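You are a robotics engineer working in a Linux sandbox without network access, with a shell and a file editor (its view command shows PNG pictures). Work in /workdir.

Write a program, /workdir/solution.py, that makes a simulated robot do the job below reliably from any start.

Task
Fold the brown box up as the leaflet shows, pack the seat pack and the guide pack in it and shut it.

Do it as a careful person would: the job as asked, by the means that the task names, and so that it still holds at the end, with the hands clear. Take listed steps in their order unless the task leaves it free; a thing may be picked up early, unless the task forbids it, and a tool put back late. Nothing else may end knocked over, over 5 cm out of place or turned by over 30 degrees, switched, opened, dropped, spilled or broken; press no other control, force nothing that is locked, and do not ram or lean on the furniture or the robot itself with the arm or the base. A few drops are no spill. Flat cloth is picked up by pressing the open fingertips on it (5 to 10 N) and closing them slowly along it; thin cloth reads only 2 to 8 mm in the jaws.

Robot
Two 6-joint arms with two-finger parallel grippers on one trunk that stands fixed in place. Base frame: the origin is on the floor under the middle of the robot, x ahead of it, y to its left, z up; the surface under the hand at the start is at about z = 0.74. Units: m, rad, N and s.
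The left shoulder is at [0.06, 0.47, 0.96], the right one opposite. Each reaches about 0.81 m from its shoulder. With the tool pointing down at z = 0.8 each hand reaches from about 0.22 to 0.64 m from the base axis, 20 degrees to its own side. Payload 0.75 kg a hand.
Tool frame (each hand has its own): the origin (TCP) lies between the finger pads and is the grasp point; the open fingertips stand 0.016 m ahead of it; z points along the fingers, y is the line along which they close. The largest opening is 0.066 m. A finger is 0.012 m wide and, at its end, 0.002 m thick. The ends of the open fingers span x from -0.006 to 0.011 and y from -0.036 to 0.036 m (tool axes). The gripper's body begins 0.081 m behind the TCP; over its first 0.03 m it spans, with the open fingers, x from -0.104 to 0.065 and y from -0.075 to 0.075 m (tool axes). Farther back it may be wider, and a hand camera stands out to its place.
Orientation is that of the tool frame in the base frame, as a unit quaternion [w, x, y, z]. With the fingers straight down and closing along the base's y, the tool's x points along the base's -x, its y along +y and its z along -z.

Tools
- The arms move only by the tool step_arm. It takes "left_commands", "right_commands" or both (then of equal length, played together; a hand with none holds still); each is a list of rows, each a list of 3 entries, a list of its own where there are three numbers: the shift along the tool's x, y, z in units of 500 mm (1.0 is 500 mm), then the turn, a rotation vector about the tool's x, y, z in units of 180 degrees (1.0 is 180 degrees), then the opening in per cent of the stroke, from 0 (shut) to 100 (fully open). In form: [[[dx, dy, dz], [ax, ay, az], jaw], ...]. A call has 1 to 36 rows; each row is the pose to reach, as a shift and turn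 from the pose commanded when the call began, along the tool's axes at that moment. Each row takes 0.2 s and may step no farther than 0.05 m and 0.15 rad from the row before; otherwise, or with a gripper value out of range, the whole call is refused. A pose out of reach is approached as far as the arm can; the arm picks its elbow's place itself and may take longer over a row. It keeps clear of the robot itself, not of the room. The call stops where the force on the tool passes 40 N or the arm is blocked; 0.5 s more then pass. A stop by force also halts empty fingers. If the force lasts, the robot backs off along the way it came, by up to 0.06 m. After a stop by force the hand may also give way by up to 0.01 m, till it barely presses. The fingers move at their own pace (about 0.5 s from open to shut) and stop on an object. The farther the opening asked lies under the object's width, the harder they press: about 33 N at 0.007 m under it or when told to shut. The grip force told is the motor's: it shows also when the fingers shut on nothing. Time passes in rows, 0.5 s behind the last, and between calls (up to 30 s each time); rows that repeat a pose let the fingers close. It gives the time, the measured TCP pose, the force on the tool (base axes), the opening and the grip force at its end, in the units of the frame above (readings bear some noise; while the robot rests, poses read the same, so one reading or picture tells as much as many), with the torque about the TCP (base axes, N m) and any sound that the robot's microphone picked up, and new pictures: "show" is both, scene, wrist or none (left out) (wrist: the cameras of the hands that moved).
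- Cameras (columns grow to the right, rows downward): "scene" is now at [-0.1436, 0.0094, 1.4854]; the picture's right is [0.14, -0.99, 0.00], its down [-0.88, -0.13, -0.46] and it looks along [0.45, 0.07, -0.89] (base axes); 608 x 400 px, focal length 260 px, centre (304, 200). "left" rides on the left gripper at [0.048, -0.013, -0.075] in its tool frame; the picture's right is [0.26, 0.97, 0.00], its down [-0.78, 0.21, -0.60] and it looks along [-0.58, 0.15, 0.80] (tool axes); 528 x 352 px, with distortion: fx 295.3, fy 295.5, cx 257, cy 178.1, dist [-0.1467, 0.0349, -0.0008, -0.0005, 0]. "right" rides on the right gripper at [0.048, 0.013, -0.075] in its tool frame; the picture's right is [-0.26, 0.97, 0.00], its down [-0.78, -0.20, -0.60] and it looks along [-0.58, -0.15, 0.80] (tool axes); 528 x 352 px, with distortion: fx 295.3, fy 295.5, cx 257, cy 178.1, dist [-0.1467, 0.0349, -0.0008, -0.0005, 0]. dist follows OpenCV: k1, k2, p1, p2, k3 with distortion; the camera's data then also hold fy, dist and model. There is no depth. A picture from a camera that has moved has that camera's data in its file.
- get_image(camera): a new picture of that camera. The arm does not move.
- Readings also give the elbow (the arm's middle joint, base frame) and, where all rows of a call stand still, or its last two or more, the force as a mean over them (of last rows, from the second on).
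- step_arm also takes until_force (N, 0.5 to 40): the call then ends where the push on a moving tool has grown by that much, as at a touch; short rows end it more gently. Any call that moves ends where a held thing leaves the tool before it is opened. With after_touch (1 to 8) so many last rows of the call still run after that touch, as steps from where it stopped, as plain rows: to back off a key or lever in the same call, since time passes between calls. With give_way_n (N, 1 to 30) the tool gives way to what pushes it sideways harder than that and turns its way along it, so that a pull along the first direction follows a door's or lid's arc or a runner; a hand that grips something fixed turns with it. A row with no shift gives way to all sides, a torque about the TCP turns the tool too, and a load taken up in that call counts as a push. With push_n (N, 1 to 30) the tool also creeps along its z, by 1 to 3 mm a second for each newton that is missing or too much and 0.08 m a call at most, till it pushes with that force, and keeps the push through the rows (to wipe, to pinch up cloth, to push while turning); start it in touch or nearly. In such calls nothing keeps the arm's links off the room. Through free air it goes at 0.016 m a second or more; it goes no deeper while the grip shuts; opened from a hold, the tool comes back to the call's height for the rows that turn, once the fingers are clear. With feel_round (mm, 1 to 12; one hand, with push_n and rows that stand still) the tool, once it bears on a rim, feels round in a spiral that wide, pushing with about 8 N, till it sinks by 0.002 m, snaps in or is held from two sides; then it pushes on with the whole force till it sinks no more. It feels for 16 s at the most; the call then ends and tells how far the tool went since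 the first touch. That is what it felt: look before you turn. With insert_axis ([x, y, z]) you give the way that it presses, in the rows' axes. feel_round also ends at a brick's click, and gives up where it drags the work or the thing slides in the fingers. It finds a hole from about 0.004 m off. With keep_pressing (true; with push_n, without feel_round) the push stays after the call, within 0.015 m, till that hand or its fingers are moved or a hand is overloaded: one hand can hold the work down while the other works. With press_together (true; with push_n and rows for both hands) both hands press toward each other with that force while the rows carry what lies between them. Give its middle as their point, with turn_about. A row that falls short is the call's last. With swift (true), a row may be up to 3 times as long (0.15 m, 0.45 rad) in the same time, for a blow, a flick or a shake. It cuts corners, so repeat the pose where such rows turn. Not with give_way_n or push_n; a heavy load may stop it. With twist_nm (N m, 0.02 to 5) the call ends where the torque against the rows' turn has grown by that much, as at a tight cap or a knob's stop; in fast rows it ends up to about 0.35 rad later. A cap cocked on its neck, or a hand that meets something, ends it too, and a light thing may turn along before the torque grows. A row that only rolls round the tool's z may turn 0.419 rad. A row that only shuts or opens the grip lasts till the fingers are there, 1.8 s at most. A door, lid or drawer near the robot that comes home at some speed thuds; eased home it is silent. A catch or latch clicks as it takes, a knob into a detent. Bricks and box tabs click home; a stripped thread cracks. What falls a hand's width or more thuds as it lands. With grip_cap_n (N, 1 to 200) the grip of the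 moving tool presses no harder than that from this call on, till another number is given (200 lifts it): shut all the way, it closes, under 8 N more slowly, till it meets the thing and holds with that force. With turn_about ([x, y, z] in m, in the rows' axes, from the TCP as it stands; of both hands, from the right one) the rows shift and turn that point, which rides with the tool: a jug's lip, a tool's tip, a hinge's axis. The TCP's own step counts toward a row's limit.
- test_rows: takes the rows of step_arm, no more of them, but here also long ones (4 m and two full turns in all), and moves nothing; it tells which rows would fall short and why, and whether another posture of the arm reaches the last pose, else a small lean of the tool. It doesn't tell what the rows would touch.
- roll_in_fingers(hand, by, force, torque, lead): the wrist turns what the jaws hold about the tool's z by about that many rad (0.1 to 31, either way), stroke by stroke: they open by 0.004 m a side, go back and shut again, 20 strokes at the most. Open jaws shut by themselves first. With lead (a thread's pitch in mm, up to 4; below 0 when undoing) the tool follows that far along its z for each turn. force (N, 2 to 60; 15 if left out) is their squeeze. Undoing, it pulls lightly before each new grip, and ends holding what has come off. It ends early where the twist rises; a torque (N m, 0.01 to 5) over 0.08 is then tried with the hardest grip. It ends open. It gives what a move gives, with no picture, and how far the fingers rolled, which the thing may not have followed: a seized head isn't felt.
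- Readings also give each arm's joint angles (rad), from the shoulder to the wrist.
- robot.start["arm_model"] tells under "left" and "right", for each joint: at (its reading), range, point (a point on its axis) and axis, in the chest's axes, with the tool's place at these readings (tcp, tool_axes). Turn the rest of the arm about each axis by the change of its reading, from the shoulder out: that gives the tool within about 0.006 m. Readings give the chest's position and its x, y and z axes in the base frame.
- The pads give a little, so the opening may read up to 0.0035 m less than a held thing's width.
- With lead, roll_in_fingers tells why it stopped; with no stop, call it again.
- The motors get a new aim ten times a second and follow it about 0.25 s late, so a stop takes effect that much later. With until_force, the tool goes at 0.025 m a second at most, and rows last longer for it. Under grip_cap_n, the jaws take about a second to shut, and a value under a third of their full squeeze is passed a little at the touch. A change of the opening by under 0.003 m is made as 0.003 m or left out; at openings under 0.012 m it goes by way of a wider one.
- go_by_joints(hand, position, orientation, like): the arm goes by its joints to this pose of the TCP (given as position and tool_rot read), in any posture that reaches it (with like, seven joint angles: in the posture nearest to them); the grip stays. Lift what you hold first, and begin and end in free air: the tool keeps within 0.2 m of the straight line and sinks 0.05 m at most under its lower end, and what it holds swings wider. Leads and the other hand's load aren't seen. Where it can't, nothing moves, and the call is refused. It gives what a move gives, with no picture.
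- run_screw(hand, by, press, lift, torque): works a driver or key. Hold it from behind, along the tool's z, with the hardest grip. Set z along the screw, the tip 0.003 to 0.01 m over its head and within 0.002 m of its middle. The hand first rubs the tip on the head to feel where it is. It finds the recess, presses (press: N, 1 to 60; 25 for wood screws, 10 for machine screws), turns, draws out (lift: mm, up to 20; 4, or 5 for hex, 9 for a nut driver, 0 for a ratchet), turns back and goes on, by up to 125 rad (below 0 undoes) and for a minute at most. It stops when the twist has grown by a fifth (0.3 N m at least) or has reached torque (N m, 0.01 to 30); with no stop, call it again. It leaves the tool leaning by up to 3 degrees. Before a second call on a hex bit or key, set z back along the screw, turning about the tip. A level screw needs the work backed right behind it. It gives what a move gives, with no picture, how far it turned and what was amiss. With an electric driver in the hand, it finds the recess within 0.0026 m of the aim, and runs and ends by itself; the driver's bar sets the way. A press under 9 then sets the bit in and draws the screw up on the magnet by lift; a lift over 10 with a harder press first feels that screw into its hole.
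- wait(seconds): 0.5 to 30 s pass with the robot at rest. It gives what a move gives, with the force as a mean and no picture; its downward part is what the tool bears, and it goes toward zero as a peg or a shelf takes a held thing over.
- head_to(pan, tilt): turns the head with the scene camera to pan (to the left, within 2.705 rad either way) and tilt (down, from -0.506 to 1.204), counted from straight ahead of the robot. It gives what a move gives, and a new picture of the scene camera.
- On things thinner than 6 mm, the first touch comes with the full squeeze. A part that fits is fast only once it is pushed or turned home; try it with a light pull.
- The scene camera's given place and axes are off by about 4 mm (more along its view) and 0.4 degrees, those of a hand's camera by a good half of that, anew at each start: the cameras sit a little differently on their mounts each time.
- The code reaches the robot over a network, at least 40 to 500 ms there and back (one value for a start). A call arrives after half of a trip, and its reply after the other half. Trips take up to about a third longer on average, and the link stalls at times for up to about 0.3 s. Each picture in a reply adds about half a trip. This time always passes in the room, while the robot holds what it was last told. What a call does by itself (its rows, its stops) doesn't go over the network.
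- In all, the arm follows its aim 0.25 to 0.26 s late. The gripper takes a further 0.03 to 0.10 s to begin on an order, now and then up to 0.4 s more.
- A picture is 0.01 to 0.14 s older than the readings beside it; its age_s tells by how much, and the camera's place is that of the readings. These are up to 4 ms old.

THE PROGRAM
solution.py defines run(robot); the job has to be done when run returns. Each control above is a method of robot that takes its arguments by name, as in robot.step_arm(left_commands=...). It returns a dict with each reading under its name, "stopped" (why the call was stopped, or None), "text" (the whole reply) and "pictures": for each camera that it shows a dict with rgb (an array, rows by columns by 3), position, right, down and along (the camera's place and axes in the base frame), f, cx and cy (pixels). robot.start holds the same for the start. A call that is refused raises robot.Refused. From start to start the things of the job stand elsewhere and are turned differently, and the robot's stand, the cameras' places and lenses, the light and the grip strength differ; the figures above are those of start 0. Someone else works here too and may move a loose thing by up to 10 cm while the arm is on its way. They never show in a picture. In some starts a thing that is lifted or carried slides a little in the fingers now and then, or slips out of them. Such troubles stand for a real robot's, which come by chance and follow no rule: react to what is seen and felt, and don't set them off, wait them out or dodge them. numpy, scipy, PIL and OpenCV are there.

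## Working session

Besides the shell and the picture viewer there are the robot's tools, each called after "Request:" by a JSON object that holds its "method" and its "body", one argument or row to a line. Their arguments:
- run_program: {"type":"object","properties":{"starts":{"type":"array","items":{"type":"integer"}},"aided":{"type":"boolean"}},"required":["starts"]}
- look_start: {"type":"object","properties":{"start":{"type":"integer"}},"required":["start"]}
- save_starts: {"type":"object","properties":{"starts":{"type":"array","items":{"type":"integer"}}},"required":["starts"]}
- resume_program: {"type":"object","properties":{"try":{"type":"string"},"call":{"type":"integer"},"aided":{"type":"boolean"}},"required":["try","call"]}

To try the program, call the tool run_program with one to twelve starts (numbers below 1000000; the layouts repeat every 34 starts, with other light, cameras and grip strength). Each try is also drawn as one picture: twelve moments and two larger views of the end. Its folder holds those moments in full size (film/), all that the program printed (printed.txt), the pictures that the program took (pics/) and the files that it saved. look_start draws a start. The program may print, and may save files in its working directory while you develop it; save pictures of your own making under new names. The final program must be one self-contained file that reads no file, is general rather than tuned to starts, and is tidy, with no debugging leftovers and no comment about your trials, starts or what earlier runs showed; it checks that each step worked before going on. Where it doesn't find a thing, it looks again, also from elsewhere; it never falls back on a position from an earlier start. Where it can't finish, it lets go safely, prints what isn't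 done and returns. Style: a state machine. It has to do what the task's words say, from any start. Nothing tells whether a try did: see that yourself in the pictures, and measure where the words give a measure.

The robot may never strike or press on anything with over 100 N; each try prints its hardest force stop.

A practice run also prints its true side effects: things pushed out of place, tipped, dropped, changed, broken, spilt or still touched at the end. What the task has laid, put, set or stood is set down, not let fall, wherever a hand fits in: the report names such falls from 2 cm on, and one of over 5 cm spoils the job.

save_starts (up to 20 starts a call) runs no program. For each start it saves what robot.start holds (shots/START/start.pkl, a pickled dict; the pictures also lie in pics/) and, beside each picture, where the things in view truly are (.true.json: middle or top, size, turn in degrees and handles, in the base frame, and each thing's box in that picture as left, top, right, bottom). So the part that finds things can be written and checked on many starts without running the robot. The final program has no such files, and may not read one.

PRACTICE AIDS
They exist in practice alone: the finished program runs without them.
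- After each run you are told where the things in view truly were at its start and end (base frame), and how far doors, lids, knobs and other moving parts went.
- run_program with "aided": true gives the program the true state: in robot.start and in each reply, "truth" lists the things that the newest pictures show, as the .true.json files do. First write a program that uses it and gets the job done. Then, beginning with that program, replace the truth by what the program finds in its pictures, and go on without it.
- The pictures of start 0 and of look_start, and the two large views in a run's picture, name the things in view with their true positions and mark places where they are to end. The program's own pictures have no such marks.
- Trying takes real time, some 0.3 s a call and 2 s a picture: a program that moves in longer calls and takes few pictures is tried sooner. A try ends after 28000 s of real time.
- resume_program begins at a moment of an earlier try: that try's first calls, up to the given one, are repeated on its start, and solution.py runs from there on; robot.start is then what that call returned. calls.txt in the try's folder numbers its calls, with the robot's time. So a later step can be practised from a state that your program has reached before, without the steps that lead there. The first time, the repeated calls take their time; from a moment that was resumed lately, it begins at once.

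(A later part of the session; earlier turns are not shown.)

View /tmp/a.png

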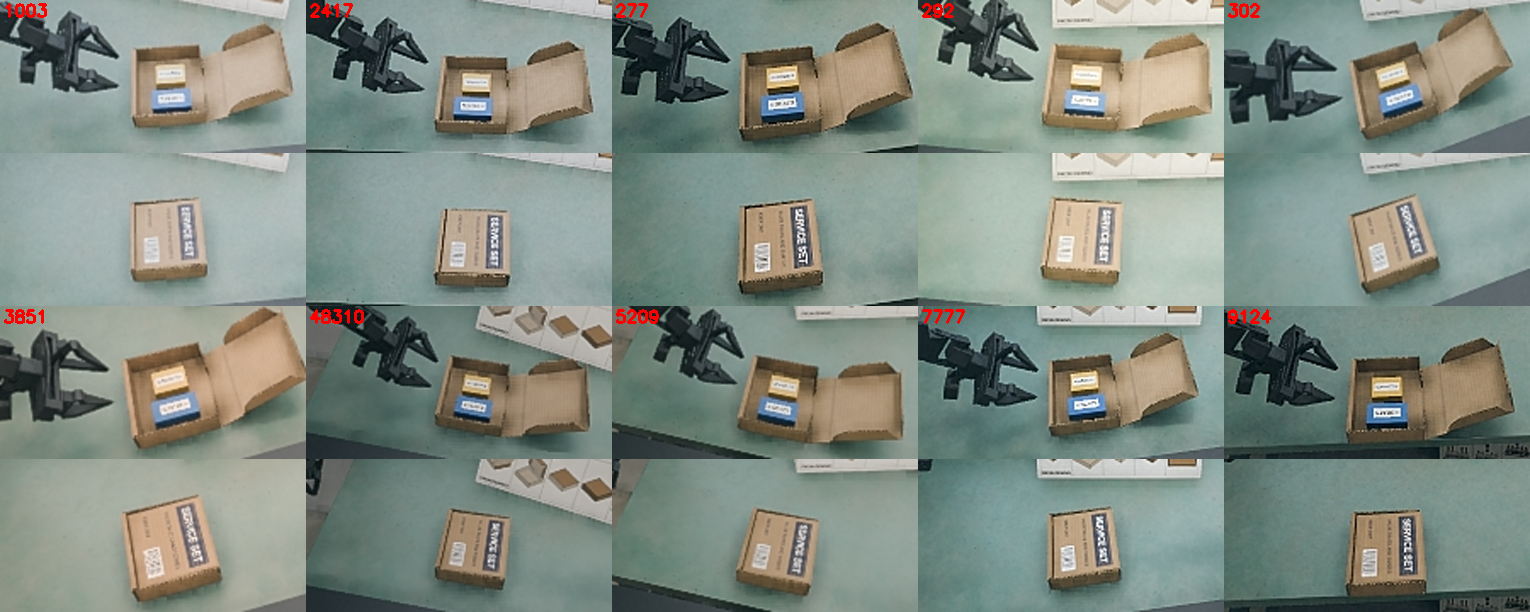

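View /tmp/b.png

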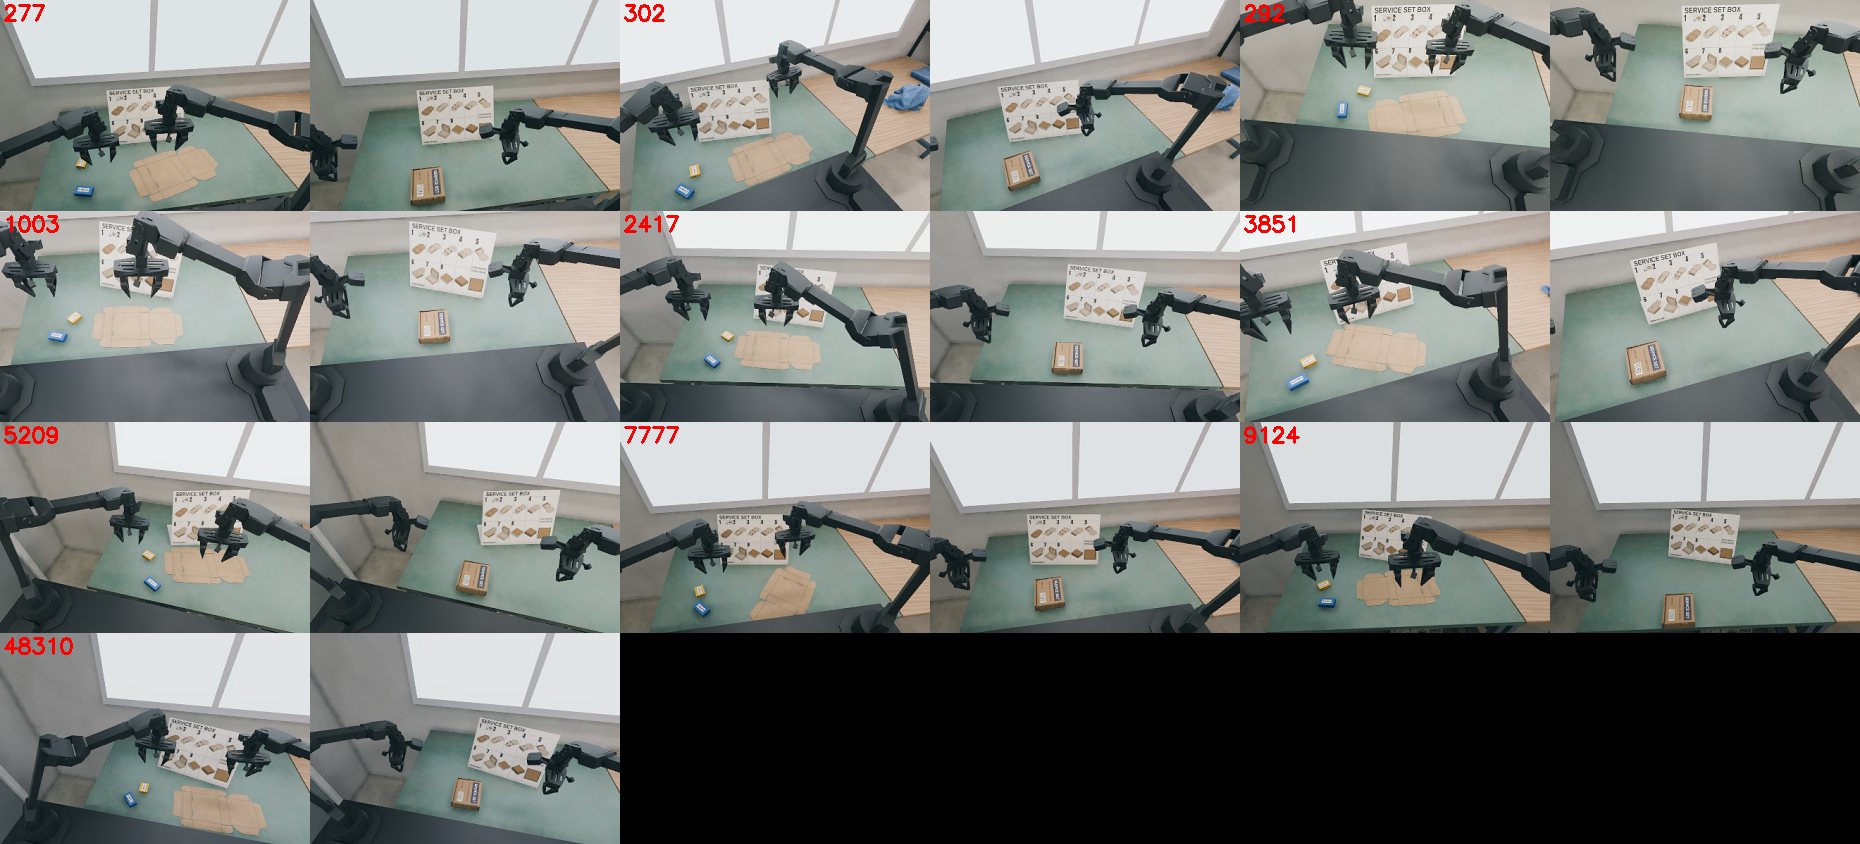

